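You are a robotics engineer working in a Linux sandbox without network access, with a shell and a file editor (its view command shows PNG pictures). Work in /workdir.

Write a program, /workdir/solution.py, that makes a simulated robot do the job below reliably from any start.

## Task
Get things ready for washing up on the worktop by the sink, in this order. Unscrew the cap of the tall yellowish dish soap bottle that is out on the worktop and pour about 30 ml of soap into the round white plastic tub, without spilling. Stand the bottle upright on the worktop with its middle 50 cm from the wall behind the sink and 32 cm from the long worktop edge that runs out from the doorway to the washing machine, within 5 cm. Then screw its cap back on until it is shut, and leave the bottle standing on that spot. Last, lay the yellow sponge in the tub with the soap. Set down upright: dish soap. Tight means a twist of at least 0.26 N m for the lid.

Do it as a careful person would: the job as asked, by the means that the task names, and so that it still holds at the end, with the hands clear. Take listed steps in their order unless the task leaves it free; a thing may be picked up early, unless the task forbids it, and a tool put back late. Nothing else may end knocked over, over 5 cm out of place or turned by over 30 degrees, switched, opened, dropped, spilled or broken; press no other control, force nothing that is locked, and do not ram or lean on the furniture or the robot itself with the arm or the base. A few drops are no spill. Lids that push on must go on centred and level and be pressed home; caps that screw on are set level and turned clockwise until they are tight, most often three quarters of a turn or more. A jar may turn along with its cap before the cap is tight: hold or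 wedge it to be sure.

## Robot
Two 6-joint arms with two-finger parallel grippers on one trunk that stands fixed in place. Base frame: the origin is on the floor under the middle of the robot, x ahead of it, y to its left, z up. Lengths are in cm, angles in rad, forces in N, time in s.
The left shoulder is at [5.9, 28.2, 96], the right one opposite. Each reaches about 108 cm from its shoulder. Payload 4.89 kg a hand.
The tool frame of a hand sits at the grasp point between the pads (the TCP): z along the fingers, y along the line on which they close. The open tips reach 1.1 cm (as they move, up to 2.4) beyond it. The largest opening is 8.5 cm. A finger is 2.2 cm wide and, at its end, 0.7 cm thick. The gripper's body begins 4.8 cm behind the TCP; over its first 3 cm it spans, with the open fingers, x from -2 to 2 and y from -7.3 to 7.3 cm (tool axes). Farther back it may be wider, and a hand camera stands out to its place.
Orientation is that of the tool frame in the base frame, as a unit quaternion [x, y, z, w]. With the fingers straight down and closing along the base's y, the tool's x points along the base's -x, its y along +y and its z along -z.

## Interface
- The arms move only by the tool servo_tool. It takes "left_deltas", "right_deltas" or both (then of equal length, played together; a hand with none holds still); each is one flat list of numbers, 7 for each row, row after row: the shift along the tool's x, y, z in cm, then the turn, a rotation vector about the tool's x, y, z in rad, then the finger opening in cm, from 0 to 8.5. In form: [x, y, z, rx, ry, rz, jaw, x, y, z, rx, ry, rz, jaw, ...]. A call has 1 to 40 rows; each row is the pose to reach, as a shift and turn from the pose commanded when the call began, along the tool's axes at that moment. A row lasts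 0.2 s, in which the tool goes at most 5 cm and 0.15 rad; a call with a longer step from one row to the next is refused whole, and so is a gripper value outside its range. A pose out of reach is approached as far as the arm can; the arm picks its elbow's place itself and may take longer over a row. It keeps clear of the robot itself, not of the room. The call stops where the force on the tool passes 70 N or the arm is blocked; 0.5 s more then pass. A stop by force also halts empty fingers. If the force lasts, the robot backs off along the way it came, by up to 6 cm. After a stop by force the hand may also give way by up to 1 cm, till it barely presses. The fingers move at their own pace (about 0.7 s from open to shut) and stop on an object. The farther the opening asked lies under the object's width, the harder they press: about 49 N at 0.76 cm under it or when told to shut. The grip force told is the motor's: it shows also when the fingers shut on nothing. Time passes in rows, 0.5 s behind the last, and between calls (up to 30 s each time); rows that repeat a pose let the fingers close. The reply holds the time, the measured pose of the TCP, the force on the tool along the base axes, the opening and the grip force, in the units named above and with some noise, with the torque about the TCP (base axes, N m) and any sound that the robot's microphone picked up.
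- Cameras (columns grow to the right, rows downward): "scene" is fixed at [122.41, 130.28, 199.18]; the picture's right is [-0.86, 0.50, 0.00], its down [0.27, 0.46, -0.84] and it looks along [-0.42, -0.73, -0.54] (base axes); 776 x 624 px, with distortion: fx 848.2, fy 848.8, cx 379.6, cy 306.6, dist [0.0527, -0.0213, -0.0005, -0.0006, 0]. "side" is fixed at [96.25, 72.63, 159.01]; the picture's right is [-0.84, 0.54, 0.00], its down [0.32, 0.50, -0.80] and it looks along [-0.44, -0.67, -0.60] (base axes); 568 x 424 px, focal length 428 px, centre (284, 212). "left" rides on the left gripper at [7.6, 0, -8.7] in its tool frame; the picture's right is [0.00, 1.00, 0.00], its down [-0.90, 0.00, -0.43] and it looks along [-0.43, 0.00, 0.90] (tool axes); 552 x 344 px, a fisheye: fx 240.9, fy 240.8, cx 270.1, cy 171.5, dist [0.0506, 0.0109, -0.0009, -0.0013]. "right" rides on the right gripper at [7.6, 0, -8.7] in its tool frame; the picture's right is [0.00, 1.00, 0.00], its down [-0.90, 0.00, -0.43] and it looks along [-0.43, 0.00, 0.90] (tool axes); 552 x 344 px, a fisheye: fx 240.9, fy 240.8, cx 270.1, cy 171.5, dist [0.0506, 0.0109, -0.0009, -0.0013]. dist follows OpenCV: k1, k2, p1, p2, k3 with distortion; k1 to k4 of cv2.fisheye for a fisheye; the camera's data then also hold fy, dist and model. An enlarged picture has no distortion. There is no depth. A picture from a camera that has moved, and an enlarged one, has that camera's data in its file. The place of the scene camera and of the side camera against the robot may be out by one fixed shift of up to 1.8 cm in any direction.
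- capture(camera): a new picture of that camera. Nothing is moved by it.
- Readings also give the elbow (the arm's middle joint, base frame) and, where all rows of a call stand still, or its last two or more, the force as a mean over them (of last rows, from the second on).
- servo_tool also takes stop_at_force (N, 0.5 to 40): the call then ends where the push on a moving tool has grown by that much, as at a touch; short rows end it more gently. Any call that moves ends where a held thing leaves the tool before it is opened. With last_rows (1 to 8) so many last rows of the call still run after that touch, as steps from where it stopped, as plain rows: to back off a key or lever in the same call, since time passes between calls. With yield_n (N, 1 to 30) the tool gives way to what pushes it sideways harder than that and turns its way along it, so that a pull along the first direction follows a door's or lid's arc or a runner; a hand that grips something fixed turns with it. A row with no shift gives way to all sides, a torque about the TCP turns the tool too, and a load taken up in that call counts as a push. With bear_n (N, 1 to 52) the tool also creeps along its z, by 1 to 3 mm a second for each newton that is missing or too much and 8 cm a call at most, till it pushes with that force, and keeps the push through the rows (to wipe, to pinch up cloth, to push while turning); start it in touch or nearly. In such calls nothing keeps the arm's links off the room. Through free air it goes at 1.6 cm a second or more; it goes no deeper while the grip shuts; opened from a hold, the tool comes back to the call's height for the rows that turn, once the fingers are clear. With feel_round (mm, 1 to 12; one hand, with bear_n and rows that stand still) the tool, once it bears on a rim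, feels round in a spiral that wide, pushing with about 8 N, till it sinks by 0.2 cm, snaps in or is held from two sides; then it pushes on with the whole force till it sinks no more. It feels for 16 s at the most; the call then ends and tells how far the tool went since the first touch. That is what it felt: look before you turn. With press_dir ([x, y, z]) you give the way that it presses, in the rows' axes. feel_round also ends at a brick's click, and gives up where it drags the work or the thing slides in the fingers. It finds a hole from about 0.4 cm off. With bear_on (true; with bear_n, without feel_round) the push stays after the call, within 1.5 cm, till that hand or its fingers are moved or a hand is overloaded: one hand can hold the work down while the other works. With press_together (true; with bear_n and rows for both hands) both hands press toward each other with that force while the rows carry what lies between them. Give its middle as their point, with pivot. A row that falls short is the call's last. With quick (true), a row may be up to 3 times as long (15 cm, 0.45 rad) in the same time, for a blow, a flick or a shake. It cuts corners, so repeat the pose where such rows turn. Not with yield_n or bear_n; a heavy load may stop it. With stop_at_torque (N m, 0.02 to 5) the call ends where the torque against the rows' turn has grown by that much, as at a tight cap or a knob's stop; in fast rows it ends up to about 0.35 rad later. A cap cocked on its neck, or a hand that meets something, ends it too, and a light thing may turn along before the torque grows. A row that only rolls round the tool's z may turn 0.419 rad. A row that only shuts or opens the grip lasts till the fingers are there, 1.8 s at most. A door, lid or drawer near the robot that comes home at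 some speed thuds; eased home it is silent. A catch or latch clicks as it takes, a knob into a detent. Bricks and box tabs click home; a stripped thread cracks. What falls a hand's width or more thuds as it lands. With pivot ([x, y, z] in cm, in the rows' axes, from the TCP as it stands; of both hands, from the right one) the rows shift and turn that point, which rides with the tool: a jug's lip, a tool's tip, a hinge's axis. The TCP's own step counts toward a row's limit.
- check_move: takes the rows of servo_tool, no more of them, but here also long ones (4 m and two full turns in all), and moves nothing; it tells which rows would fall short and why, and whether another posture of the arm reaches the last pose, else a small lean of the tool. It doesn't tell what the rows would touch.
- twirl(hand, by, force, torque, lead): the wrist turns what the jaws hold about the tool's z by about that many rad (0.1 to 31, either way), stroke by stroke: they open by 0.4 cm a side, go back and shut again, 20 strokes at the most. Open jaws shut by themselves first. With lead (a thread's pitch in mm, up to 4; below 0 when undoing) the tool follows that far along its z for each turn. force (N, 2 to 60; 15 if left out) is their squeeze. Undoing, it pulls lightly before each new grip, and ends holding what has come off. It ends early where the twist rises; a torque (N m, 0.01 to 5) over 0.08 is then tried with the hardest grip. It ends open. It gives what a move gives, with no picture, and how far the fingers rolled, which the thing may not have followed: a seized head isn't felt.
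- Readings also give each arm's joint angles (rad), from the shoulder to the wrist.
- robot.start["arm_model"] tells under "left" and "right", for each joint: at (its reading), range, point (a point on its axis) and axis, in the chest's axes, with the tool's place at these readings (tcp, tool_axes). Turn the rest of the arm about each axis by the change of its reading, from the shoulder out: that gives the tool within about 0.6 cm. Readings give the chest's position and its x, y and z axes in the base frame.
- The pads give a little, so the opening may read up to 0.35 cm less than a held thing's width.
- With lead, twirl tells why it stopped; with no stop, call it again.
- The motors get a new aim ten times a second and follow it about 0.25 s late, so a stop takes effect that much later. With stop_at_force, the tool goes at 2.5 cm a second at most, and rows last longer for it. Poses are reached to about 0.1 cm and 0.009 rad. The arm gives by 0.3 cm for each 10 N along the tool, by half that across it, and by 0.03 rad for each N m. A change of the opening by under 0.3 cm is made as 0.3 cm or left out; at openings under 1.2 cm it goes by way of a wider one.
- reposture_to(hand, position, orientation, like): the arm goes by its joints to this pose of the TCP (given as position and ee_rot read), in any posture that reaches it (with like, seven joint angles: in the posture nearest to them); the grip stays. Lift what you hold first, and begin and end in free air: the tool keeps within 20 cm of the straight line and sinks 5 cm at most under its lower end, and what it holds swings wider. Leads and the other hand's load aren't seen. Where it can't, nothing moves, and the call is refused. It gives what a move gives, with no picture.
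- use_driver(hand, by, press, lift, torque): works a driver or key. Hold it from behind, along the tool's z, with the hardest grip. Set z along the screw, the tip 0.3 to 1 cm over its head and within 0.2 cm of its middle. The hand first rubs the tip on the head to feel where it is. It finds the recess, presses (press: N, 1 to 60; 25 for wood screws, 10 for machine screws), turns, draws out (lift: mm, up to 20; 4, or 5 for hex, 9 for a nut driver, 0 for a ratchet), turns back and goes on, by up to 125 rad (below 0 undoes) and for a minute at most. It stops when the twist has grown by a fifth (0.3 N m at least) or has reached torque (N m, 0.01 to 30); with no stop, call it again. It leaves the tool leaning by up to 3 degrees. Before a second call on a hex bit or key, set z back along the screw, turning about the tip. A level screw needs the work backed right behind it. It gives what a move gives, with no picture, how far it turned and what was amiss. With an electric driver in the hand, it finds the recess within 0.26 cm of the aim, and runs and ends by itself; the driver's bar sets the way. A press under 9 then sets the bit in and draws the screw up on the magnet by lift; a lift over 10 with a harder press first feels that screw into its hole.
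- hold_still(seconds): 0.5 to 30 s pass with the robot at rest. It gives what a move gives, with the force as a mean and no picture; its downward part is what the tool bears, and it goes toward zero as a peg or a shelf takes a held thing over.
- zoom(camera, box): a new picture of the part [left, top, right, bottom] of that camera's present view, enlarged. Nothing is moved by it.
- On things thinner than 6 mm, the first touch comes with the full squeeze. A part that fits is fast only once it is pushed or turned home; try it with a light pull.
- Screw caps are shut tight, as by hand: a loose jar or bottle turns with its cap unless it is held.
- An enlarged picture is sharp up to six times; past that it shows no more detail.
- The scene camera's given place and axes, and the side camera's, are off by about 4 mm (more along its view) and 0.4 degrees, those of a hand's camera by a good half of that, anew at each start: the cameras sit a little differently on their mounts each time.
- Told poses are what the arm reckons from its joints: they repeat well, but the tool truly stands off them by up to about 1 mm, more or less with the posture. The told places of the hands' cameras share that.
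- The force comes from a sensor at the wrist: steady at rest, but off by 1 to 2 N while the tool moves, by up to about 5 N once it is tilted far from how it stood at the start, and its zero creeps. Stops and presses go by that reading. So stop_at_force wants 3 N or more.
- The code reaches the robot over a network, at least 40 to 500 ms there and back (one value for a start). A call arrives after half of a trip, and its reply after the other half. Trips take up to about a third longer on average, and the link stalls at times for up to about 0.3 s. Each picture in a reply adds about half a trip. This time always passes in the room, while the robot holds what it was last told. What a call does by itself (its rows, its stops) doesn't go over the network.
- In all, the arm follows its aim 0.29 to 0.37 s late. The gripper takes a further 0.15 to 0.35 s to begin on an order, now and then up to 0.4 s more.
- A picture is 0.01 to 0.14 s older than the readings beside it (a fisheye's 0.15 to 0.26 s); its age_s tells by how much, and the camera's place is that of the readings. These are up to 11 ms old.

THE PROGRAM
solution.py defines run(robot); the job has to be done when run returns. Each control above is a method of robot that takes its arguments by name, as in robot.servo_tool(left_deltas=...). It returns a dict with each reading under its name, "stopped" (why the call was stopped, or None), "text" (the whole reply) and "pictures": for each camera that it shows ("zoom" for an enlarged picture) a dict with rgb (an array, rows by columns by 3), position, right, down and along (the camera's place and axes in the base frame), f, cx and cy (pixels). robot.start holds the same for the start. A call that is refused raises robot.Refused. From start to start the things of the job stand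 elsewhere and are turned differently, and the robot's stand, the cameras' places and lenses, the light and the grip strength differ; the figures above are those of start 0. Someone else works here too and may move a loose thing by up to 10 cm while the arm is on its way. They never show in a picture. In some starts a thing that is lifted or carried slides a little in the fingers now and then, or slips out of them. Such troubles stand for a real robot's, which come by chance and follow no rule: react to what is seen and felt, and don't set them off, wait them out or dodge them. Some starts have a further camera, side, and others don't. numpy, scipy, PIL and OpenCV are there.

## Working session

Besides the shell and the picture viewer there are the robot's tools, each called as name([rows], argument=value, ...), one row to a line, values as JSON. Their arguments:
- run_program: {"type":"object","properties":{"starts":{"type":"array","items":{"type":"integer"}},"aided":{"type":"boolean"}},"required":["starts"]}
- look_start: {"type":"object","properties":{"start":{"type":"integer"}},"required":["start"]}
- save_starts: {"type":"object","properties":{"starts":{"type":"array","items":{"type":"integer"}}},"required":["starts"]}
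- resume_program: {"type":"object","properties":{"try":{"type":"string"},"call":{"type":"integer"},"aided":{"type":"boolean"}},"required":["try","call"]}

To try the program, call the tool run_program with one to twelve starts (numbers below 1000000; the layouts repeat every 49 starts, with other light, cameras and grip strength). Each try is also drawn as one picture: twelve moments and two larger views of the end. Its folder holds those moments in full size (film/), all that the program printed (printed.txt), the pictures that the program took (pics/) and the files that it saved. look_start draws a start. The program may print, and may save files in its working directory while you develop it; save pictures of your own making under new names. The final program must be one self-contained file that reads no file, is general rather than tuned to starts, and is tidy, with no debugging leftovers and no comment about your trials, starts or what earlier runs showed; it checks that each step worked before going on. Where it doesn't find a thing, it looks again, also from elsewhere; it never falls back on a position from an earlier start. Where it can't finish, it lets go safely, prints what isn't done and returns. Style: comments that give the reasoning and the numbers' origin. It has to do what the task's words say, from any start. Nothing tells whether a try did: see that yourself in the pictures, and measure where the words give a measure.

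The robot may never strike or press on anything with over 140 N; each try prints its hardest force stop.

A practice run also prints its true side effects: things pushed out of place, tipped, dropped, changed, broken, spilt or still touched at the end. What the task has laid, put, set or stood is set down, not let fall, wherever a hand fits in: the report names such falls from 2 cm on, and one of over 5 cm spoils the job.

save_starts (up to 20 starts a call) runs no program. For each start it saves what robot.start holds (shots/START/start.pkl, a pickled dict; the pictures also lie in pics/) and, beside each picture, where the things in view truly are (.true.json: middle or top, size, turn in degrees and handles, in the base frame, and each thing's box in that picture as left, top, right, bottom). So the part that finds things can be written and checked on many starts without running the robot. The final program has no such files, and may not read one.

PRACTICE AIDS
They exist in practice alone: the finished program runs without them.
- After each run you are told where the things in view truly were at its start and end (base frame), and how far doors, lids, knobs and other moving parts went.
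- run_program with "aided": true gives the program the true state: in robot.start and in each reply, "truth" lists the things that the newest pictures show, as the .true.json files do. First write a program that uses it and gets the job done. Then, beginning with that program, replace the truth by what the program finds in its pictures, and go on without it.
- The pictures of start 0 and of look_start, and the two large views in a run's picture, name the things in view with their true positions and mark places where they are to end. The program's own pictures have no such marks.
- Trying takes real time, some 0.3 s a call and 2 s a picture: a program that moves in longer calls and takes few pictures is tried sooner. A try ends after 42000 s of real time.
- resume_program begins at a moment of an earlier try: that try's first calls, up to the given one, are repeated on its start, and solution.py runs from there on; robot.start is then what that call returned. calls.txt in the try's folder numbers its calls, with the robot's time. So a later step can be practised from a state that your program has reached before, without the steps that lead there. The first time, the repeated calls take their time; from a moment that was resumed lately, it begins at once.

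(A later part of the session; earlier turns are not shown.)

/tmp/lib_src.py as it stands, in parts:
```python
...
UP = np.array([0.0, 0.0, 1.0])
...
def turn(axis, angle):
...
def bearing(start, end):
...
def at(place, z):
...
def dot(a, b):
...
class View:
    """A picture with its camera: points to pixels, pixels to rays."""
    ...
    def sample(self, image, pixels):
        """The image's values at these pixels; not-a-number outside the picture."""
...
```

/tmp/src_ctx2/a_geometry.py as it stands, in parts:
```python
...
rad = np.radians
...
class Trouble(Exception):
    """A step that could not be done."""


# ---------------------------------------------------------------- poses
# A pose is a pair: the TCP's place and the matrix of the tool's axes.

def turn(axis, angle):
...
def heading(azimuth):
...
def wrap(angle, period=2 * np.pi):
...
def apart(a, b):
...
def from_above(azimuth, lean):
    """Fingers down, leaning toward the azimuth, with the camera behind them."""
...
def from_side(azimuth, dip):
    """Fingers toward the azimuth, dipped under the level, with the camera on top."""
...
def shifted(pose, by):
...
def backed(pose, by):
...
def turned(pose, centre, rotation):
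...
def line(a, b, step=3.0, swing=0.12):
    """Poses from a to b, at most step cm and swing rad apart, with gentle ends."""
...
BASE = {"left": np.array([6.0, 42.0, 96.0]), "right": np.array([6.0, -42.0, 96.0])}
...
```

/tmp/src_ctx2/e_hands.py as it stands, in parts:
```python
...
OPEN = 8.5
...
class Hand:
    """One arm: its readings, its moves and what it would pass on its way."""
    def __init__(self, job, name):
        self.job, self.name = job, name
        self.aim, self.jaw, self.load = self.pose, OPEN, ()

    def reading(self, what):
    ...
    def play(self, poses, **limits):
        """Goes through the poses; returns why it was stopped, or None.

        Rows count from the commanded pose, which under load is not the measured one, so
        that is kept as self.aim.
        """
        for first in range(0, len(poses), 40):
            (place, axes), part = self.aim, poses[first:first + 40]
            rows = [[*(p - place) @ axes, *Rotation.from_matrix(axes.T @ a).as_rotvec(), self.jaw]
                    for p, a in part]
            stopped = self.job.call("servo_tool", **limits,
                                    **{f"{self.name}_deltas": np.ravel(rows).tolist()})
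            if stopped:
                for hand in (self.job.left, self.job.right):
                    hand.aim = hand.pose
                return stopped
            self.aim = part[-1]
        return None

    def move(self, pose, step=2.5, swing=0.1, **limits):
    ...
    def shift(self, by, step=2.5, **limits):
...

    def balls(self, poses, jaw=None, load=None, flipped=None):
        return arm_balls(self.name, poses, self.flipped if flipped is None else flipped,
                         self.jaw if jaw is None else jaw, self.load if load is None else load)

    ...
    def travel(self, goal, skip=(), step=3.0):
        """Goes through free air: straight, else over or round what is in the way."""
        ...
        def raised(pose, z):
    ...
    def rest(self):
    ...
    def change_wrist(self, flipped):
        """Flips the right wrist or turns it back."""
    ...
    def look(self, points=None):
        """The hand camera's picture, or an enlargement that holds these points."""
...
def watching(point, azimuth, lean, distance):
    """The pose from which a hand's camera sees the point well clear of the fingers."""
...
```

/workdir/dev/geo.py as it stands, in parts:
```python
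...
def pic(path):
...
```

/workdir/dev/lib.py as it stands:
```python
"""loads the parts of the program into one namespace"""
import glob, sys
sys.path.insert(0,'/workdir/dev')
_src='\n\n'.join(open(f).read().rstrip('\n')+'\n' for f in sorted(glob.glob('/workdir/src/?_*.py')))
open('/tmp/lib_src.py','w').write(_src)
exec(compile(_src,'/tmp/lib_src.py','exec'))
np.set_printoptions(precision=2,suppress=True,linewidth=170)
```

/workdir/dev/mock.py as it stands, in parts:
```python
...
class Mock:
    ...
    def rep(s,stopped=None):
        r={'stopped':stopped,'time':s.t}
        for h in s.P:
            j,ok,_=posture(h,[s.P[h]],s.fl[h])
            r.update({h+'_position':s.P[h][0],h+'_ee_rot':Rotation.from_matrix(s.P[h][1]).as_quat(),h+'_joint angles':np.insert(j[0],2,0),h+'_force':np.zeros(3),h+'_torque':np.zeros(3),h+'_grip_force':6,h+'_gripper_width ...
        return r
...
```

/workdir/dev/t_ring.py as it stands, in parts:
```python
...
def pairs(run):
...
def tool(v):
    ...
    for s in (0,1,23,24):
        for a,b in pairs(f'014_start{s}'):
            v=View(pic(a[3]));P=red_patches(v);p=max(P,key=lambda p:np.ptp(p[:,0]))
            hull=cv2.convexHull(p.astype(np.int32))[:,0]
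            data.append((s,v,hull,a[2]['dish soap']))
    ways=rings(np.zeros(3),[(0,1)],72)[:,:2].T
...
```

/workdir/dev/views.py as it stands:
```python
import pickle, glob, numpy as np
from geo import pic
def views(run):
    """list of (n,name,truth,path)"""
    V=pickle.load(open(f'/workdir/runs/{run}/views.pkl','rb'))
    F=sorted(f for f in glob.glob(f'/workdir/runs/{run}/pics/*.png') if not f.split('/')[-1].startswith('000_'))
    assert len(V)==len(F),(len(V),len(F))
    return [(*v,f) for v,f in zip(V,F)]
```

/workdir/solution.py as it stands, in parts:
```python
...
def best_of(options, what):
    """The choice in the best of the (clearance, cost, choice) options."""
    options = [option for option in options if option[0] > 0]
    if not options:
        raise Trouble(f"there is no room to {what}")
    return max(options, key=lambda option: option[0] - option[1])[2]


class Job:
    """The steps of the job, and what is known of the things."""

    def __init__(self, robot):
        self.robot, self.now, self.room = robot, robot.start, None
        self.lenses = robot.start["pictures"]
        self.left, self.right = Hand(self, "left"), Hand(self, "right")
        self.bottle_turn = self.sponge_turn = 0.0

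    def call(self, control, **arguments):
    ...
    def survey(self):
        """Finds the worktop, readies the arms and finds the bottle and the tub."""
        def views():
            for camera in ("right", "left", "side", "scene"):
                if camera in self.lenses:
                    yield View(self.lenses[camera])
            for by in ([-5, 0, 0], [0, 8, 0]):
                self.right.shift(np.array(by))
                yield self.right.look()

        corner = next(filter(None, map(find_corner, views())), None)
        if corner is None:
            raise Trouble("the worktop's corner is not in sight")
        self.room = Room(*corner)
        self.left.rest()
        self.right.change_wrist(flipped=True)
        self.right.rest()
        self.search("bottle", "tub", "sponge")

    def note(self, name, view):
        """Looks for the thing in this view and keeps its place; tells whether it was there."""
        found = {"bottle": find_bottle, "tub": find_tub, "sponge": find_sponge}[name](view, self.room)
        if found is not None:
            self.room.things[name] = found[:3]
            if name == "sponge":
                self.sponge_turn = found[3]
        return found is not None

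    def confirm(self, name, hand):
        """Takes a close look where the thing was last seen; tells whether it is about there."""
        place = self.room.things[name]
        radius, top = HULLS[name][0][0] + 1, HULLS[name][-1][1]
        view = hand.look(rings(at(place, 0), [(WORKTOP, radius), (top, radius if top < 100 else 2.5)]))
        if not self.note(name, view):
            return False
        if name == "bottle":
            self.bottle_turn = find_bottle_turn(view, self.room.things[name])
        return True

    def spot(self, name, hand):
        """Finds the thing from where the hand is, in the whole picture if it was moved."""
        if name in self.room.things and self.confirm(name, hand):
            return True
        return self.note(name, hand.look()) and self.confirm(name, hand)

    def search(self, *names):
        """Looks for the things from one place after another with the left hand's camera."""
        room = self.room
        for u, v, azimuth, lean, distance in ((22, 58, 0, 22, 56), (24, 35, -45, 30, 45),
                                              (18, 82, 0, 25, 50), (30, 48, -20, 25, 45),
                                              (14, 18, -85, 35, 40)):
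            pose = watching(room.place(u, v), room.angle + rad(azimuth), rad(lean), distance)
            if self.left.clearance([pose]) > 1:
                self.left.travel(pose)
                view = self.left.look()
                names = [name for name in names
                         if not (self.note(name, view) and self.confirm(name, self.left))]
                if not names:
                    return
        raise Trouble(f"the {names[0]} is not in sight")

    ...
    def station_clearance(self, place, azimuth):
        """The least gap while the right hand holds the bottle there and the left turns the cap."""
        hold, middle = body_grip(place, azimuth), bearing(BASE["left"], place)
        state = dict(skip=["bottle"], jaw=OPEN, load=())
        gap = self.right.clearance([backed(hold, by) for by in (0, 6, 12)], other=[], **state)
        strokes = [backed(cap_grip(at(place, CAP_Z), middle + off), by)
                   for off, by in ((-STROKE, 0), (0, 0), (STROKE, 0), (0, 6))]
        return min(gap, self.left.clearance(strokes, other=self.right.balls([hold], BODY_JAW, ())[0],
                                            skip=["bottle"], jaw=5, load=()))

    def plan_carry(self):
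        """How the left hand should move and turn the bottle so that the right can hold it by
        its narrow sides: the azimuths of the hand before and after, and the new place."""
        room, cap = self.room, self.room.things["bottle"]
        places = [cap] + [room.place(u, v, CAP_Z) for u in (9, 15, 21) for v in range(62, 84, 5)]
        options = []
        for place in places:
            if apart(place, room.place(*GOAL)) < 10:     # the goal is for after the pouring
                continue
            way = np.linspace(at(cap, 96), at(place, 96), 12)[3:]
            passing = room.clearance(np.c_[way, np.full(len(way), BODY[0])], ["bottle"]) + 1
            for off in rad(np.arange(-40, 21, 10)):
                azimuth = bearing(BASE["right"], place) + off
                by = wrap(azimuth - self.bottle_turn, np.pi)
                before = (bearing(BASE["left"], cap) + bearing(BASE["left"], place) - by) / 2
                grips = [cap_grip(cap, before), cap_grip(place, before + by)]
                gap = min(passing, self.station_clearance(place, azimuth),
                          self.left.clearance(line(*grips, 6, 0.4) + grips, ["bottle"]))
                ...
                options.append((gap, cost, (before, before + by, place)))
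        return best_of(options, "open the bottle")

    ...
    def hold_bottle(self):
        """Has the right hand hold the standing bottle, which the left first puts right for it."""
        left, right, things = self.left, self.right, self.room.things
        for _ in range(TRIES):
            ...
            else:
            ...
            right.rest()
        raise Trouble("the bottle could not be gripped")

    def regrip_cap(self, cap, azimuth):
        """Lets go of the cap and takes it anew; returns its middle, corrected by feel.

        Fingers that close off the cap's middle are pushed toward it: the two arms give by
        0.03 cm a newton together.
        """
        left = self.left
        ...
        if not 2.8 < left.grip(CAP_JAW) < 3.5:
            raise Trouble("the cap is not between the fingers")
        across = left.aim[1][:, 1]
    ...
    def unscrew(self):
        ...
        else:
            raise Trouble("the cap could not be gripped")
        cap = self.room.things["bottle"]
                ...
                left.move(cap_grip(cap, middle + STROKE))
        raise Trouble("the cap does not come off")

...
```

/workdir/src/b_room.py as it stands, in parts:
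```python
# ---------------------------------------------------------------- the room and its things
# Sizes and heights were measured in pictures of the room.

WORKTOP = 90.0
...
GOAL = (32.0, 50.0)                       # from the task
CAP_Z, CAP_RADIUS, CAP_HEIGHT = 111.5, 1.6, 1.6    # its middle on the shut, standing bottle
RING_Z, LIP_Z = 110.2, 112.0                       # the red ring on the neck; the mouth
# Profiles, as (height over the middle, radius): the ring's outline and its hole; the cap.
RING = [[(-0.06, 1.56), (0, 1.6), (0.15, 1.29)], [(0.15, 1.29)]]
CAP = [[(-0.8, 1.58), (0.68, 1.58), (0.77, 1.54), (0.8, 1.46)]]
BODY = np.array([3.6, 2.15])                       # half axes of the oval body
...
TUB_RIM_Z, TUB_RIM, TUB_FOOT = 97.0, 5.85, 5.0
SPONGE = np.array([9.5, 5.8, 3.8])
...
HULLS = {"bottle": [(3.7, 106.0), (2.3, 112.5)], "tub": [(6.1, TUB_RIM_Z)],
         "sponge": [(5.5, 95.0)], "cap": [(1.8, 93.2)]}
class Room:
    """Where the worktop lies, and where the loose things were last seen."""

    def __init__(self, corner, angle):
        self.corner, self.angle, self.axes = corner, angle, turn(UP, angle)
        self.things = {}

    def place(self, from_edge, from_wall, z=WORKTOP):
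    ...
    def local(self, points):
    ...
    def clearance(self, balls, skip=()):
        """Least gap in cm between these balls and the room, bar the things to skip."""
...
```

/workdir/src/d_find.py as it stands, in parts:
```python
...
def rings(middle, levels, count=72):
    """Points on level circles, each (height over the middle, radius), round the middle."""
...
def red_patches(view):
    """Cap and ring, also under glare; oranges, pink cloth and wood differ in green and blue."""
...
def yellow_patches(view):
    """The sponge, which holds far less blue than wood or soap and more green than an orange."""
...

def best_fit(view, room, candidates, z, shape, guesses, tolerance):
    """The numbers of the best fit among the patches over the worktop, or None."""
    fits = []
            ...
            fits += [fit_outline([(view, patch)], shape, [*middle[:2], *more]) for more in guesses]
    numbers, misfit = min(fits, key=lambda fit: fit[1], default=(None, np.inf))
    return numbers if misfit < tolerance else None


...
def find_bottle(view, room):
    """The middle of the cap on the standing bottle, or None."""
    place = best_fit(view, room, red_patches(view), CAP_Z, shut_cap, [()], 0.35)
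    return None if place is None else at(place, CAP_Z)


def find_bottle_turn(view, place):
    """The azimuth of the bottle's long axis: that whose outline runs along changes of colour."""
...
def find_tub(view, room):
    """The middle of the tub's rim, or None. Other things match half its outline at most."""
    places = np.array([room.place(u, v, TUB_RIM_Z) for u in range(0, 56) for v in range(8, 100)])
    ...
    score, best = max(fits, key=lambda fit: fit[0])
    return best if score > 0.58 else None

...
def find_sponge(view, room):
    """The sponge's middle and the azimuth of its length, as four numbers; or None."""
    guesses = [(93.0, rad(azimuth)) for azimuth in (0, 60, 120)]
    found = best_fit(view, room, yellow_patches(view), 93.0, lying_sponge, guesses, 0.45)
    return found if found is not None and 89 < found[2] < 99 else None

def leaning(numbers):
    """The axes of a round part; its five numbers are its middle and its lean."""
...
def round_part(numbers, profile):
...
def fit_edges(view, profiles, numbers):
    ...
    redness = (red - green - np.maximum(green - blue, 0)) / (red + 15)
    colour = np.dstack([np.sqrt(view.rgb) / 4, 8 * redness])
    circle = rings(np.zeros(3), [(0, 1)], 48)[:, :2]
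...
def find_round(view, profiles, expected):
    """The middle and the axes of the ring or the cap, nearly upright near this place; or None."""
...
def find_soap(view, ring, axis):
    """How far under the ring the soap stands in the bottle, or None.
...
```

```bash
cd /workdir/dev && cat > t_prof.py <<'E'
from t_ring import pairs, tool
import lib
from lib import *
from views import *
np.set_printoptions(precision=3)
D=[]
for s in (0,1,6,11,23,24):
    V=views(f'014_start{s}')
    k=[v for v in V if v[1]=='zoom' and 'lid' in v[2] and 113<v[2]['lid']['centre'][2]<115][0]
    D.append((s,View(pic(k[3])),np.array(k[2]['dish soap']['centre']),at(k[2]['dish soap']['centre'],110.2)))
for s,ks in ((0,(0,5)),(1,(0,3)),(23,(0,1,2,4)),(24,(0,2,5))):
    for k in ks:
        a,b=pairs(f'014_start{s}')[k];v=View(pic(a[3]));D.append((s,v,np.array(a[2]['dish soap']['centre']),tool(v)[0]+8*UP))
N=[]
for s,v,c,g in D:
    m,ax=find_round(v,RING,g);N.append(np.r_[m,Rotation.from_matrix(ax).as_rotvec()[:2]])
circle = rings(np.zeros(3), [(0, 1)], 48)[:, :2]
def edges(view,profiles,numbers,reach,W):
    red, green, blue = np.moveaxis(view.rgb, -1, 0)
    redness = (red - green - np.maximum(green - blue, 0)) / (red + 15)
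    colour = np.dstack([view.rgb / 50, W * redness]);offsets=np.linspace(-reach,reach,41);E=[]
    for profile in profiles:
        pixels = view.pixels(round_part(numbers, profile))
        ways = circle @ np.linalg.inv(np.linalg.cholesky(np.cov(pixels.T)));ways /= np.linalg.norm(ways, axis=1, keepdims=True)
        ends = pixels[(pixels @ ways.T).argmax(axis=0)]
        inner, outer = (view.sample(colour, ends[:, None] + (offsets + side)[:, None] * ways[:, None]) for side in (-1.5, 1.5))
        step = np.nan_to_num(np.linalg.norm(inner - outer, axis=-1)) * np.exp(-(offsets / reach)**2 / 2)
        E.append((ways, dot(ends, ways) + offsets[step.argmax(axis=1)], np.tanh(step.max(axis=1))))
    return E
def mis(v,n,P,E): return np.concatenate([((v.pixels(round_part(n,p))@w.T).max(0)-f)*k for p,(w,f,k) in zip(P,E)])
prof=lambda q:[[(q[0],q[1]),(q[2],1.6),(q[3],1.6),(.15,q[4])],[(.15,q[4])]]
N0=N
for W in (0,3,8):
    q=np.array([-.06,1.56,-.02,.03,1.29]);N=list(N0)
    for it in range(4):
        E=[edges(d[1],prof(q),n,4,W) for d,n in zip(D,N)]
        from scipy.sparse import lil_matrix
        S=lil_matrix((96*len(D),5+5*len(D)));S[:,:5]=1
        for i in range(len(D)): S[96*i:96*i+96,5+5*i:10+5*i]=1
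        f=least_squares(lambda x:np.concatenate([mis(d[1],x[5+5*i:10+5*i],prof(x),e) for i,(d,e) in enumerate(zip(D,E))]),np.r_[q,np.ravel(N)],loss='cauchy',jac_sparsity=S,x_scale=.01,max_nfev=40)
        q=f.x[:5];N=f.x[5:].reshape(-1,5)
    print(W,q,np.abs(f.fun).mean())
    print(np.array([[s,((n[:3]-9.15*leaning(n)[:,2]-c)@turn(UP,bearing([0,0],tool(v)[1][:,2])))[0],np.degrees(leaning(n)[:,2]@turn(UP,bearing([0,0],tool(v)[1][:,2])))[0]] for (s,v,c,g),n in zip(D,N)]).T.round(2))
E
python3 t_prof.py
```

```text
0 [-0.063  1.557 -0.     0.074  1.289] 0.4316427369258446
[[ 0.    1.    6.   11.   23.   24.    0.    0.    1.    1.   23.   23.   23.   23.   24.   24.   24.  ]
 [ 0.1   0.12  0.11  0.23 -0.04 -0.07  0.63  0.58 -0.08  0.   -0.32 -0.29 -0.32 -0.35  0.   -0.02 -0.02]
 [-0.1  -0.68  0.42 -0.27 -0.26 -0.1  -0.79 -0.13 -2.13 -2.4   0.42 -0.49 -2.2  -3.13  0.39 -2.97 -3.46]]
3 [-0.062  1.556 -0.006  0.073  1.288] 0.4342147631151078
[[ 0.    1.    6.   11.   23.   24.    0.    0.    1.    1.   23.   23.   23.   23.   24.   24.   24.  ]
 [ 0.08  0.13  0.09  0.24 -0.02 -0.07  0.62  0.57 -0.08  0.   -0.33 -0.3  -0.32 -0.29  0.   -0.03 -0.02]
 [ 0.03 -0.73  0.53 -0.3  -0.36 -0.12 -0.72 -0.11 -2.14 -2.4   0.45 -0.47 -2.22 -3.43  0.39 -2.96 -3.46]]
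8 [-0.061  1.556 -0.006  0.073  1.286] 0.49621094652402337
[[ 0.    1.    6.   11.   23.   24.    0.    0.    1.    1.   23.   23.   23.   23.   24.   24.   24.  ]
 [ 0.06  0.13  0.08  0.25 -0.02 -0.06  0.61  0.56 -0.08 -0.01 -0.34 -0.3  -0.31 -0.25 -0.01 -0.03 -0.02]
 [ 0.16 -0.76  0.59 -0.33 -0.41 -0.15 -0.7  -0.03 -2.11 -2.36  0.52 -0.44 -2.3  -3.67  0.46 -2.9  -3.47]]
```

```bash
cd /workdir && sed -i 's/RING = \[\[(-0.06, 1.56), (0, 1.6), (0.15, 1.29)\], \[(0.15, 1.29)\]\]/RING = [[(-0.062, 1.556), (0, 1.6), (0.073, 1.6), (0.15, 1.288)], [(0.15, 1.288)]]/' src/b_room.py && sed -i 's/colour = np.dstack(\[np.sqrt(view.rgb) \/ 4, 8 \* redness\])/colour = np.dstack([view.rgb \/ 50, 5 * redness])/' src/d_find.py && cd dev && python3 t_find2.py | awk 'NR<=12 && NR%2==0 || NR>26'
```

```text
0 ring [ 0.137 -0.158  9.325] [-0.3 -1. ] cap [ 0.224 -0.092  0.073] [0.7 0.4] diff [ 0.124 -0.13   3.547] true [ 0.038 -0.196] 0.8
1 ring [ 0.045 -0.603  9.398] [-1.  -2.2] cap [ 0.229 -0.159  0.1  ] [ 1.  -0.3] diff [ 0.146 -0.064  3.502] true [-0.038 -0.509] 0.7
6 ring [ 0.215 -0.164  9.445] [ 0.4 -1.1] cap [0.086 0.099 0.122] [0.3 1. ] diff [-0.002 -0.01   3.476] true [ 0.126 -0.272] 0.8
11 ring [ 0.232 -0.121  9.123] [-0.6 -1. ] cap [ 0.272  0.001 -0.209] [-0.2 -0.8] diff [ 0.058 -0.077  3.568] true [ 0.018 -0.199] 0.9
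23 ring [-0.03   0.233  9.172] [-0.7  0.4] cap [ 0.104  0.105 -0.165] [-1.1 -0. ] diff [0.097 0.069 3.463] true [-0.037  0.197] 0.7
24 ring [-0.046  0.218  9.518] [-0.4 -0.4] cap [0.016 0.161 0.175] [-0.4  0.9] diff [ 0.061 -0.058  3.457] true [0. 0.] 0.7
23 [-0.333  0.108  8.237] [0.5 0.3] centre err [-0.339  0.137  0.207] 11.319999999999897
23 [-0.601  0.118  8.157] [-0.5  0.4] centre err [-0.298  0.11   0.183] 11.359999999999896
23 [-1.152  0.044  7.424] [-2.3 -0.2] centre err [-0.311  0.114  0.193] 11.519999999999893
23 [-1.146  0.067  7.425] [-2.2  0. ] centre err [-0.265  0.023  0.177] 11.879999999999885
23 [-1.496  0.069  6.895] [-3.4 -0.1] centre err [-0.287  0.097  0.232] 12.63999999999987
23 [-1.503  0.068  6.893] [-3.6 -0.1] centre err [-0.255  0.126  0.171] 13.219999999999857
23 [-1.506  0.067  6.893] [-3.5 -0.1] centre err [-0.268  0.123  0.171] 13.179999999999858
24 [-0.209 -0.071  8.105] [ 0.4 -0.3] centre err [-0.016 -0.096  0.122] 10.27999999999992
24 [-0.344 -0.036  8.012] [0.1 0.1] centre err [ 0.075 -0.134  0.095] 10.299999999999919
24 [-1.372 -0.087  8.126] [-2.9 -0.4] centre err [-0.041 -0.136  0.172] 10.459999999999916
24 [-1.368 -0.086  8.127] [-2.9 -0.4] centre err [ 0.015 -0.091  0.051] 10.839999999999907
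24 [-1.39  -0.111  8.123] [-3.1 -0.5] centre err [ 0.037 -0.088  0.132] 11.519999999999893
24 [-1.71  -0.111  7.503] [-3.4 -0.6] centre err [-0.046 -0.098  0.154] 12.019999999999882
24 [-1.709 -0.111  7.503] [-3.4 -0.6] centre err [-0.047 -0.099  0.154] 12.019999999999882
```

```bash
cd /workdir && rm src/g_pour.py && python3 - <<'E'
s=open('src/a_geometry.py').read()
s=s.replace('''    """A step that could not be done."""
''','''    """A step that could not be done."""


class Slipped(Trouble):
    """The cap or the sponge has left the fingers."""
''')
open('src/a_geometry.py','w').write(s)

s=open('src/e_hands.py').read()
s=s.replace('''        self.aim, self.jaw, self.load = self.pose, OPEN, ()
''','''        self.aim, self.jaw = self.pose, OPEN
        self.holds, self.load = None, ()        # the name of what it carries, and that as balls
''')
s=s.replace('''            if stopped:
                for hand in (self.job.left, self.job.right):
                    hand.aim = hand.pose
                return stopped
            self.aim = part[-1]
        return None
''','''            self.aim = self.pose if stopped else part[-1]
            if self.holds and self.reading("grip_force") < 1:
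                name, self.holds, self.load, self.aim = self.holds, None, (), self.pose
                raise (Trouble if name == "bottle" else Slipped)(f"the {name} slipped out")
            if stopped:
                return stopped
        return None
''')
s=s.replace('''    def balls(self, poses''','''    def release(self, jaw):
        self.holds, self.load = None, ()
        self.grip(jaw)

    def lower(self, by, force=3):
        """Goes down slowly until it meets something; tells whether it did."""
        return bool(self.shift(-by * UP, step=0.3, stop_at_force=force))

    def balls(self, poses''')
open('src/e_hands.py','w').write(s)

s=open('src/d_find.py').read()
s=s.replace('''def find_bottle_turn''','''def flat_cap(place):
    return rings(at(place, WORKTOP + CAP_HEIGHT / 2), CAP[0])


def rolling_cap(numbers):
    on_its_side = turn(UP, numbers[2]) @ turn([0, 1, 0], np.pi / 2)
    return at(numbers, WORKTOP + CAP_RADIUS) + rings(np.zeros(3), CAP[0]) @ on_its_side.T


def find_cap(view, room):
    """The middle of the cap on the worktop and the direction of its closed end, or None."""
    found = red_patches(view)
    flat, flat_misfit = best_fit(view, room, found, WORKTOP + 1, flat_cap, [()])
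    side, side_misfit = best_fit(view, room, found, WORKTOP + 1, rolling_cap, [(0,), (1,), (2,)])
    if min(flat_misfit, side_misfit) > 0.3:
        return None
    if flat_misfit < 1.3 * side_misfit:
        middle, axis = at(flat, WORKTOP + CAP_HEIGHT / 2), UP
    else:
        middle, axis = at(side, WORKTOP + CAP_RADIUS), heading(side[2])
    return middle, axis


def find_bottle_turn''')
s=s.replace('''def best_fit(view, room, candidates, z, shape, guesses, tolerance):
    """The numbers of the best fit among the patches over the worktop, or None."""''','''def best_fit(view, room, candidates, z, shape, guesses):
    """The numbers and the misfit of the best fit among the patches over the worktop."""''')
s=s.replace('''    numbers, misfit = min(fits, key=lambda fit: fit[1], default=(None, np.inf))
    return numbers if misfit < tolerance else None
''','''    return min(fits, key=lambda fit: fit[1], default=(None, np.inf))
''')
s=s.replace('''    """The middle of the cap on the standing bottle, or None."""
    place = best_fit(view, room, red_patches(view), CAP_Z, shut_cap, [()], 0.35)
    return None if place is None else at(place, CAP_Z)
''','''    """The middle of the cap on the standing bottle and the bottle's turn, or None."""
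    place, misfit = best_fit(view, room, red_patches(view), CAP_Z, shut_cap, [()])
    return (at(place, CAP_Z), find_bottle_turn(view, place)) if misfit < 0.35 else None
''')
s=s.replace('''    """The middle of the tub's rim, or None. Other things''','''    """The middle of the tub's rim and its axis, or None. Other things''')
s=s.replace("return best if score > 0.58 else None","return (best, UP) if score > 0.58 else None")
s=s.replace('''    """The sponge's middle and the azimuth of its length, as four numbers; or None."""''','''    """The sponge's middle and the azimuth of its length, or None."""''')
s=s.replace('''    found = best_fit(view, room, yellow_patches(view), 93.0, lying_sponge, guesses, 0.45)
    return found if found is not None and 89 < found[2] < 99 else None''','''    found, misfit = best_fit(view, room, yellow_patches(view), 93.0, lying_sponge, guesses)
    return (found[:3], found[3]) if misfit < 0.45 and 89 < found[2] < 99 else None''')
s+='''

FINDERS = {"bottle": find_bottle, "cap": find_cap, "tub": find_tub, "sponge": find_sponge}
'''
open('src/d_find.py','w').write(s)
s=open('src/b_room.py').read()
s=s.replace('''        self.things = {}
''','''        self.goal = self.place(*GOAL)
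        self.things, self.turns = {}, {}
''').replace('where the loose things were last seen.','where and how turned the loose things were last seen.')
open('src/b_room.py','w').write(s)
E
cat > src/f_job.py <<'E'
# ---------------------------------------------------------------- the job

TRIES = 6
CAP_LEAN = rad(20)      # leaning, the hand reaches far enough to turn the cap at the goal
STROKE = rad(35)        # the cap is turned from this far on one side to as far on the other
RISE = 0.06             # cm that the thread of 3 mm pitch lifts the cap in such a stroke
CAP_OPEN, CAP_JAW = 6.5, 2.0    # over 0.76 cm under the width gives the full squeeze
BODY_JAW = 3.3
GRIP_Z = 102.3          # under the shoulder, where the hand's camera sees ring and soap
DIP = rad(8)            # lifts the wrist of the hand on the bottle over the tub's rim
DOSE = 30.0             # ml, from the task
ML_PER_CM = 20.7        # the bottle's inner section
POUR_TILT = 104         # degrees; the bottle's cone then slopes a little toward the mouth
TIGHT = 0.35            # N m: the task's 0.26 and a margin for the sensor's error
SPONGE_JAW = 4.2        # squeezes the sponge with about 7 N


def cap_grip(cap, azimuth, lean=CAP_LEAN):
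    """The ends of the pads, 1.65 cm beyond the TCP, lie on the cap. Their lowest corner,
    2.25 cm beyond it and 1.1 aside, stays off the ring and off the worktop."""
    pose = backed((cap, from_above(azimuth, lean)), 1.65)
    lowest = pose[0][2] - 2.25 * np.cos(lean) - 1.1 * abs(np.sin(lean))
    return shifted(pose, max(0, WORKTOP + 0.15 - lowest) * UP)


def body_grip(place, azimuth):
    return at(place, GRIP_Z), from_side(azimuth, DIP)


def sponge_grip(middle, azimuth, lean):
    """Only the finger tips pinch the sponge's top, since they could not open deep in the tub."""
    return backed((middle + (SPONGE[2] / 2 - 0.8) * UP, from_above(azimuth, lean)), 1.3)


def as_load(pose, balls):
    """Balls (middle, radius) in the room as a load of the hand at this pose."""
    return [(*(middle - pose[0]) @ pose[1], radius) for middle, radius in balls]


def best_of(options, what):
    """The choice in the best of the (clearance, cost, choice) options."""
    options = [option for option in options if option[0] > 0]
    if not options:
        raise Trouble(f"there is no room to {what}")
    return max(options, key=lambda option: option[0] - option[1])[2]


class Job:
    """The steps of the job, and what is known of the things."""

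    def __init__(self, robot):
        self.robot, self.now, self.room = robot, robot.start, None
        self.lenses = robot.start["pictures"]
        self.left, self.right = Hand(self, "left"), Hand(self, "right")
        self.held = None        # the ring's middle and the bottle's axes, in the right tool's frame

    def call(self, control, **arguments):
        self.now = getattr(self.robot, control)(**arguments)
        return self.now["stopped"]

    # ------------------------------------------------------------ looking

    def survey(self):
        """Finds the worktop, readies the arms and finds the things."""
        def views():
            for camera in ("right", "left", "side", "scene"):
                if camera in self.lenses:
                    yield View(self.lenses[camera])
            for by in ([-5, 0, 0], [0, 8, 0]):
                self.right.shift(np.array(by))
                yield self.right.look()

        corner = next(filter(None, map(find_corner, views())), None)
        if corner is None:
            raise Trouble("the worktop's corner is not in sight")
        self.room = Room(*corner)
        self.left.rest()
        self.right.change_wrist(flipped=True)
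        self.right.rest()
        self.search("bottle", "tub", "sponge")

    def note(self, name, view):
        """Looks for the thing in this view and keeps its place; tells whether it was there."""
        found = FINDERS[name](view, self.room)
        if found:
            self.room.things[name], self.room.turns[name] = found
        return bool(found)

    def confirm(self, name, hand):
        """Takes a close look where the thing was last seen; tells whether it is about there."""
        (foot, _), (head, top) = HULLS[name][0], HULLS[name][-1]
        place = at(self.room.things[name], 0)
        return self.note(name, hand.look(rings(place, [(WORKTOP, foot + 1), (top, head + 0.5)])))

    def spot(self, name, hand):
        """Finds the thing from where the hand is, in the whole picture if it was moved."""
        if name in self.room.things and self.confirm(name, hand):
            return True
        return self.note(name, hand.look()) and self.confirm(name, hand)

    def search(self, *names):
        """Looks for the things from one place after another with the left hand's camera."""
        room = self.room
        for u, v, azimuth, lean, distance in ((22, 58, 0, 22, 56), (24, 35, -45, 30, 45),
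                                              (18, 82, 0, 25, 50), (30, 48, -20, 25, 45),
                                              (28, 66, -60, 25, 45), (14, 18, -85, 35, 40)):
            pose = watching(room.place(u, v), room.angle + rad(azimuth), rad(lean), distance)
            if self.left.clearance([pose]) > 1:
                self.left.travel(pose)
                view = self.left.look()
                names = [name for name in names
                         if not (self.note(name, view) and self.confirm(name, self.left))]
                if not names:
                    return
        raise Trouble(f"the {names[0]} is not in sight")

    def hover(self, name, hand, grip):
        """Brings the hand 6 cm before its grip on the thing, and follows if that is moved.

        grip gives the hand's pose for the thing's place.
        """
        things = self.room.things
        for _ in range(TRIES):
            place = things[name]
            hand.travel(backed(grip(place), 6))
            if not self.spot(name, hand):
                self.search(name)
            elif apart(things[name], place) < 1.5:
                return
        raise Trouble(f"the {name} does not stay in its place")

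    def take_cap(self, name, grip):
        """From hovering, grips the cap, alone or on the bottle; tells whether that worked."""
        left, things = self.left, self.room.things
        place = things[name]
        met = left.move(grip(place), step=1.0, stop_at_force=10)
        if not met and self.confirm(name, left) and apart(things[name], place) < 0.8:
            left.move(grip(things[name]))
            if 2.8 < left.grip(CAP_JAW) < 3.5:
                return True
            left.grip(CAP_OPEN)
        left.move(backed(left.aim, 6))
        return False

    # ------------------------------------------------------------ opening the bottle

    def station_clearance(self, place, azimuth):
        """The least gap while the right hand holds the bottle there and the left turns the cap."""
        hold, middle = body_grip(place, azimuth), bearing(BASE["left"], place)
        ways = [backed(hold, by) for by in (0, 6, 12)] + [shifted(hold, 3 * UP)]
        strokes = [backed(cap_grip(at(place, CAP_Z), middle + off), by)
                   for off, by in ((-STROKE, 0), (0, 0), (STROKE, 0), (0, 6))]
        holder = self.right.balls([hold], BODY_JAW, ())[0]
        return min(self.right.clearance(ways, ["bottle"], other=[], jaw=OPEN, load=()),
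                   self.left.clearance(strokes, ["bottle"], other=holder, jaw=5, load=()))

    def plan_carry(self):
        """Where the left hand should take the bottle, and by how much it should turn it, so
        that the right can hold it by its narrow sides."""
        room, cap = self.room, self.room.things["bottle"]
        places = [cap] + [room.place(u, v, CAP_Z) for u in (9, 15, 21) for v in range(62, 84, 5)]
        options = []
        for place in places:
            if apart(place, room.goal) < 10:     # the goal is for after the pouring
                continue
            way = np.linspace(at(cap, 96), at(place, 96), 12)[3:]
            passing = room.clearance(np.c_[way, np.full(len(way), BODY[0])], ["bottle"]) + 1
            for off in rad(np.arange(-40, 21, 10)):
                azimuth = bearing(BASE["right"], place) + off
                by = wrap(azimuth - room.turns["bottle"], np.pi)
                before = (bearing(BASE["left"], cap) + bearing(BASE["left"], place) - by) / 2
                grips = [cap_grip(cap, before), cap_grip(place, before + by)]
                gap = min(passing, self.station_clearance(place, azimuth),
                          self.left.clearance(line(*grips, 6, 0.4) + grips, ["bottle"]))
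                cost = 0.02 * apart(place, cap) + 0.2 * abs(by) + 0.5 * abs(off + rad(10))
                options.append((gap, cost, (before, before + by, place)))
        return best_of(options, "open the bottle")

    def carry_by_cap(self, before, after, place):
        """Takes the shut bottle to the place, just clear of the worktop, and lets go of it.
        Meanwhile the hand turns from one azimuth to the other."""
        left, things, lift = self.left, self.room.things, 1.5 * UP
        seen = things["bottle"]
        self.hover("bottle", left, lambda cap: cap_grip(cap, before))
        if apart(things["bottle"], seen) < 1.5 and self.take_cap("bottle", lambda cap: cap_grip(cap, before)):
            if not (left.shift(lift, step=0.8) or left.move(cap_grip(place + lift, after), 1.6, 0.08)):
                left.lower(2.1)
            things["bottle"] = at(backed(left.pose, -1.65)[0], CAP_Z)
            left.grip(CAP_OPEN)
            left.move(backed(left.aim, 6))

    def hold_bottle(self):
        """Has the right hand hold the standing bottle, which the left first puts right for it."""
        left, right, room = self.left, self.right, self.room
        left.jaw = CAP_OPEN
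        for _ in range(TRIES):
            self.hover("bottle", left, lambda cap: cap_grip(cap, bearing(BASE["left"], cap)))
            self.spot("tub", left)
            cap, toward = room.things["bottle"], bearing(BASE["right"], room.things["bottle"])
            azimuth = toward + wrap(room.turns["bottle"] - toward, np.pi)
            if (self.station_clearance(cap, azimuth) < 2 or abs(azimuth - toward) > rad(50)
                    or apart(cap, room.goal) < 9):
                self.carry_by_cap(*self.plan_carry())
                continue
            hold = body_grip(cap, azimuth)
            right.travel(backed(hold, 12))
            for pose in (backed(hold, 12), hold):
                right.move(pose, step=2)
                if not self.confirm("bottle", left) or apart(room.things["bottle"], cap) > 1:
                    break
            else:
                if self.grip_bottle(cap, azimuth):
                    return
            right.move(backed(hold, 12))
            right.rest()
        raise Trouble("the bottle could not be gripped")

    def grip_bottle(self, place, azimuth):
        """Shuts the right hand on the bottle that stands there; tells whether that worked."""
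        right = self.right
        if not 4.0 < right.grip(BODY_JAW) < 4.6:
            right.grip(OPEN)
            return False
        tcp, tool = right.pose
        self.held = (at(place, RING_Z) - tcp) @ tool, tool.T @ turn(UP, azimuth)
        right.holds = "bottle"
        right.load = as_load(right.pose, [(at(place, WORKTOP + height), radius) for height, radius
                                          in ((4.5, 3.6), (9, 3.6), (13, 3.6), (17, 2.6), (20.5, 1.8))])
        return True

    def regrip_cap(self, cap, azimuth):
        """Lets go of the cap and takes it anew; returns its middle, corrected by feel.

        Fingers that close off the cap's middle are pushed toward it: the two arms give by
        0.03 cm a newton together.
        """
        left = self.left
        left.release(4.6)
        left.move(cap_grip(cap, azimuth), swing=0.14)
        free = left.reading("force")
        if not 2.8 < left.grip(CAP_JAW) < 3.5:
            raise Trouble("the cap is not between the fingers")
        across = left.aim[1][:, 1]
        return cap + np.clip(0.03 * (left.reading("force") - free) @ across, -0.2, 0.2) * across

    def unscrew(self):
        """Turns the cap back, stroke by stroke, until it can be lifted; then lays it aside."""
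        left = self.left
        middle = bearing(BASE["left"], self.room.things["bottle"])

        def grip(cap):
            return cap_grip(cap, middle - STROKE)

        for _ in range(TRIES):
            self.hover("bottle", left, grip)
            if self.take_cap("bottle", grip):
                break
        else:
            raise Trouble("the cap could not be gripped")
        cap = self.room.things["bottle"]
        for stroke in range(14):
            if stroke:
                cap = self.regrip_cap(cap, middle - STROKE)
            cap = cap + RISE * UP
            left.move(cap_grip(cap, middle + STROKE), swing=0.1)
            # A cap that is off rises freely; 5 N is twice the bottle's weight.
            if stroke >= 2 and not left.shift(0.8 * UP, step=0.25, stop_at_force=5):
                break
            left.move(cap_grip(cap, middle + STROKE))
        else:
            raise Trouble("the cap does not come off")
        try:
            self.lift_cap(3)
            self.put_cap_down(CAP_LEAN)
        except Slipped:
            self.recover_cap()
E
cat > src/g_cap.py <<'E'
    # ------------------------------------------------------------ the loose cap

    def lift_cap(self, by):
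        self.room.things.pop("cap", None)
        self.left.holds, self.left.load = "cap", [(0, 0, 1.65, 1.8)]
        self.left.shift(by * UP, step=1.0)

    def cap_room(self, place, azimuth, lean):
        """The least gap for the open left hand at a cap on the worktop."""
        grip = cap_grip(place, azimuth, lean)
        return self.left.clearance([grip, backed(grip, 6)], ["cap"], jaw=CAP_OPEN, load=())

    def suits_cap(self, place):
        """Whether the cap may wait there: well in from the edge, and out of the way of the
        arm that is to hold the bottle at the goal."""
        u, v, _ = self.room.local(place)
        return u > 7 and v > GOAL[1] + 14

    def put_cap_down(self, lean):
        """Lays the cap on the nearest free place, with the hand leaning so, and looks at it."""
        left, room = self.left, self.room
        options = []
        for place in (room.place(u, v, WORKTOP + 1) for u in range(10, 33, 4) for v in range(67, 100, 4)):
            for off in rad([0] if lean == CAP_LEAN else np.arange(-180, 180, 30)):
                azimuth = bearing(BASE["left"], place) + off
                cost = 0.1 * apart(place, left.pose[0]) + 0.05 * apart(place, room.goal)
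                options.append((self.cap_room(place, azimuth, lean), cost, (place, azimuth)))
        place, azimuth = best_of(options, "lay the cap down")
        left.travel(cap_grip(place + 2 * UP, azimuth, lean), step=2)
        left.lower(2.8)
        left.release(CAP_OPEN)
        room.things["cap"] = place
        left.move(backed(left.aim, 6))
        if not self.spot("cap", left):
            self.search("cap")

    def plan_cap_grip(self):
        """The azimuth and the lean for taking the cap as it lies, and the lean for laying it
        down so that it comes nearer to lying with its closed end up.

        A cap on its back is turned onto its side. From there, it tips over by itself once it
        is turned by more than 27 degrees.
        """
        place, closed = self.room.things["cap"], self.room.turns["cap"]
        toward = bearing(BASE["left"], place)
        around = toward + rad(np.arange(-180, 180, 15))
        if closed[2] > 0.5:
            grips = [(azimuth, 20, 20) for azimuth in around]
        elif closed[2] < -0.5:
            grips = [(azimuth, *leans) for azimuth in around for leans in ((35, -50), (-45, 40))]
        else:
            azimuth = bearing([0, 0], closed)
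            grips = [(azimuth + side, lean, lean + by) for side, by in ((0, 50), (np.pi, -50))
                     for lean in range(-40, 41, 10) if -50 <= lean + by <= 40]
        return best_of([(self.cap_room(place, azimuth, rad(lean)),
                         0.3 * abs(wrap(azimuth - toward)) + 0.01 * abs(then),
                         (azimuth, rad(lean), rad(then))) for azimuth, lean, then in grips],
                       "take the cap")

    def pick_cap(self):
        """Takes the cap from the worktop; returns the lean for laying it down again."""
        def grip(place):
            return cap_grip(place, *self.plan_cap_grip()[:2])

        self.left.jaw = CAP_OPEN
        for _ in range(TRIES):
            self.hover("cap", self.left, grip)
            azimuth, lean, then = self.plan_cap_grip()
            self.left.travel(backed(cap_grip(self.room.things["cap"], azimuth, lean), 6))
            if self.take_cap("cap", lambda place: cap_grip(place, azimuth, lean)):
                self.lift_cap(3)
                return then
        raise Trouble("the cap could not be picked up")

    def recover_cap(self):
        """Finds the fallen cap and has it lie upright on a free place."""
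        room = self.room
        for _ in range(TRIES):
            try:
                self.left.grip(CAP_OPEN)
                try:
                    if not self.spot("cap", self.left):
                        self.search("cap")
                    self.plan_cap_grip()
                except Trouble:     # the bottle, or the arm that holds it, is in the way
                    away = room.things.get("cap", room.things["bottle"])
                    self.stand_bottle([(room.place(u, v), 10 / (apart(room.place(u, v), away) + 1))
                                       for u in (10, 18, 26) for v in range(36, 86, 8)])
                    continue
                if room.turns["cap"][2] > 0.5 and self.suits_cap(room.things["cap"]):
                    return
                self.put_cap_down(self.pick_cap())
            except Slipped:
                pass
        raise Trouble("the cap could not be laid upright")
E
cat > src/h_pour.py <<'E'
    # ------------------------------------------------------------ pouring

    def bottle_pose(self):
        tcp, tool = self.right.pose
        return tcp + tool @ self.held[0], tool @ self.held[1]

    def holding(self, ring, axes):
        """The right hand's pose that puts the bottle's ring there and its axes so."""
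        tool = axes @ self.held[1].T
        return ring - tool @ self.held[0], tool

    def see_bottle(self):
        """Looks how the upright bottle sits in the right hand, in which it may have slid."""
        right = self.right
        for radius in (2.3, 4.5, 2.3, 2.3):
            ring = self.bottle_pose()[0]
            found = find_round(right.look(rings(ring, [(-radius, radius), (radius / 2, radius)])), RING, ring)
            if found:
                tcp, tool = right.pose
                self.held = (found[0] - tcp) @ tool, tool.T @ found[1] @ turn(UP, bearing([0, 0], tool[:, 2]))
                if np.linalg.norm(found[0] - ring) < 1:
                    return
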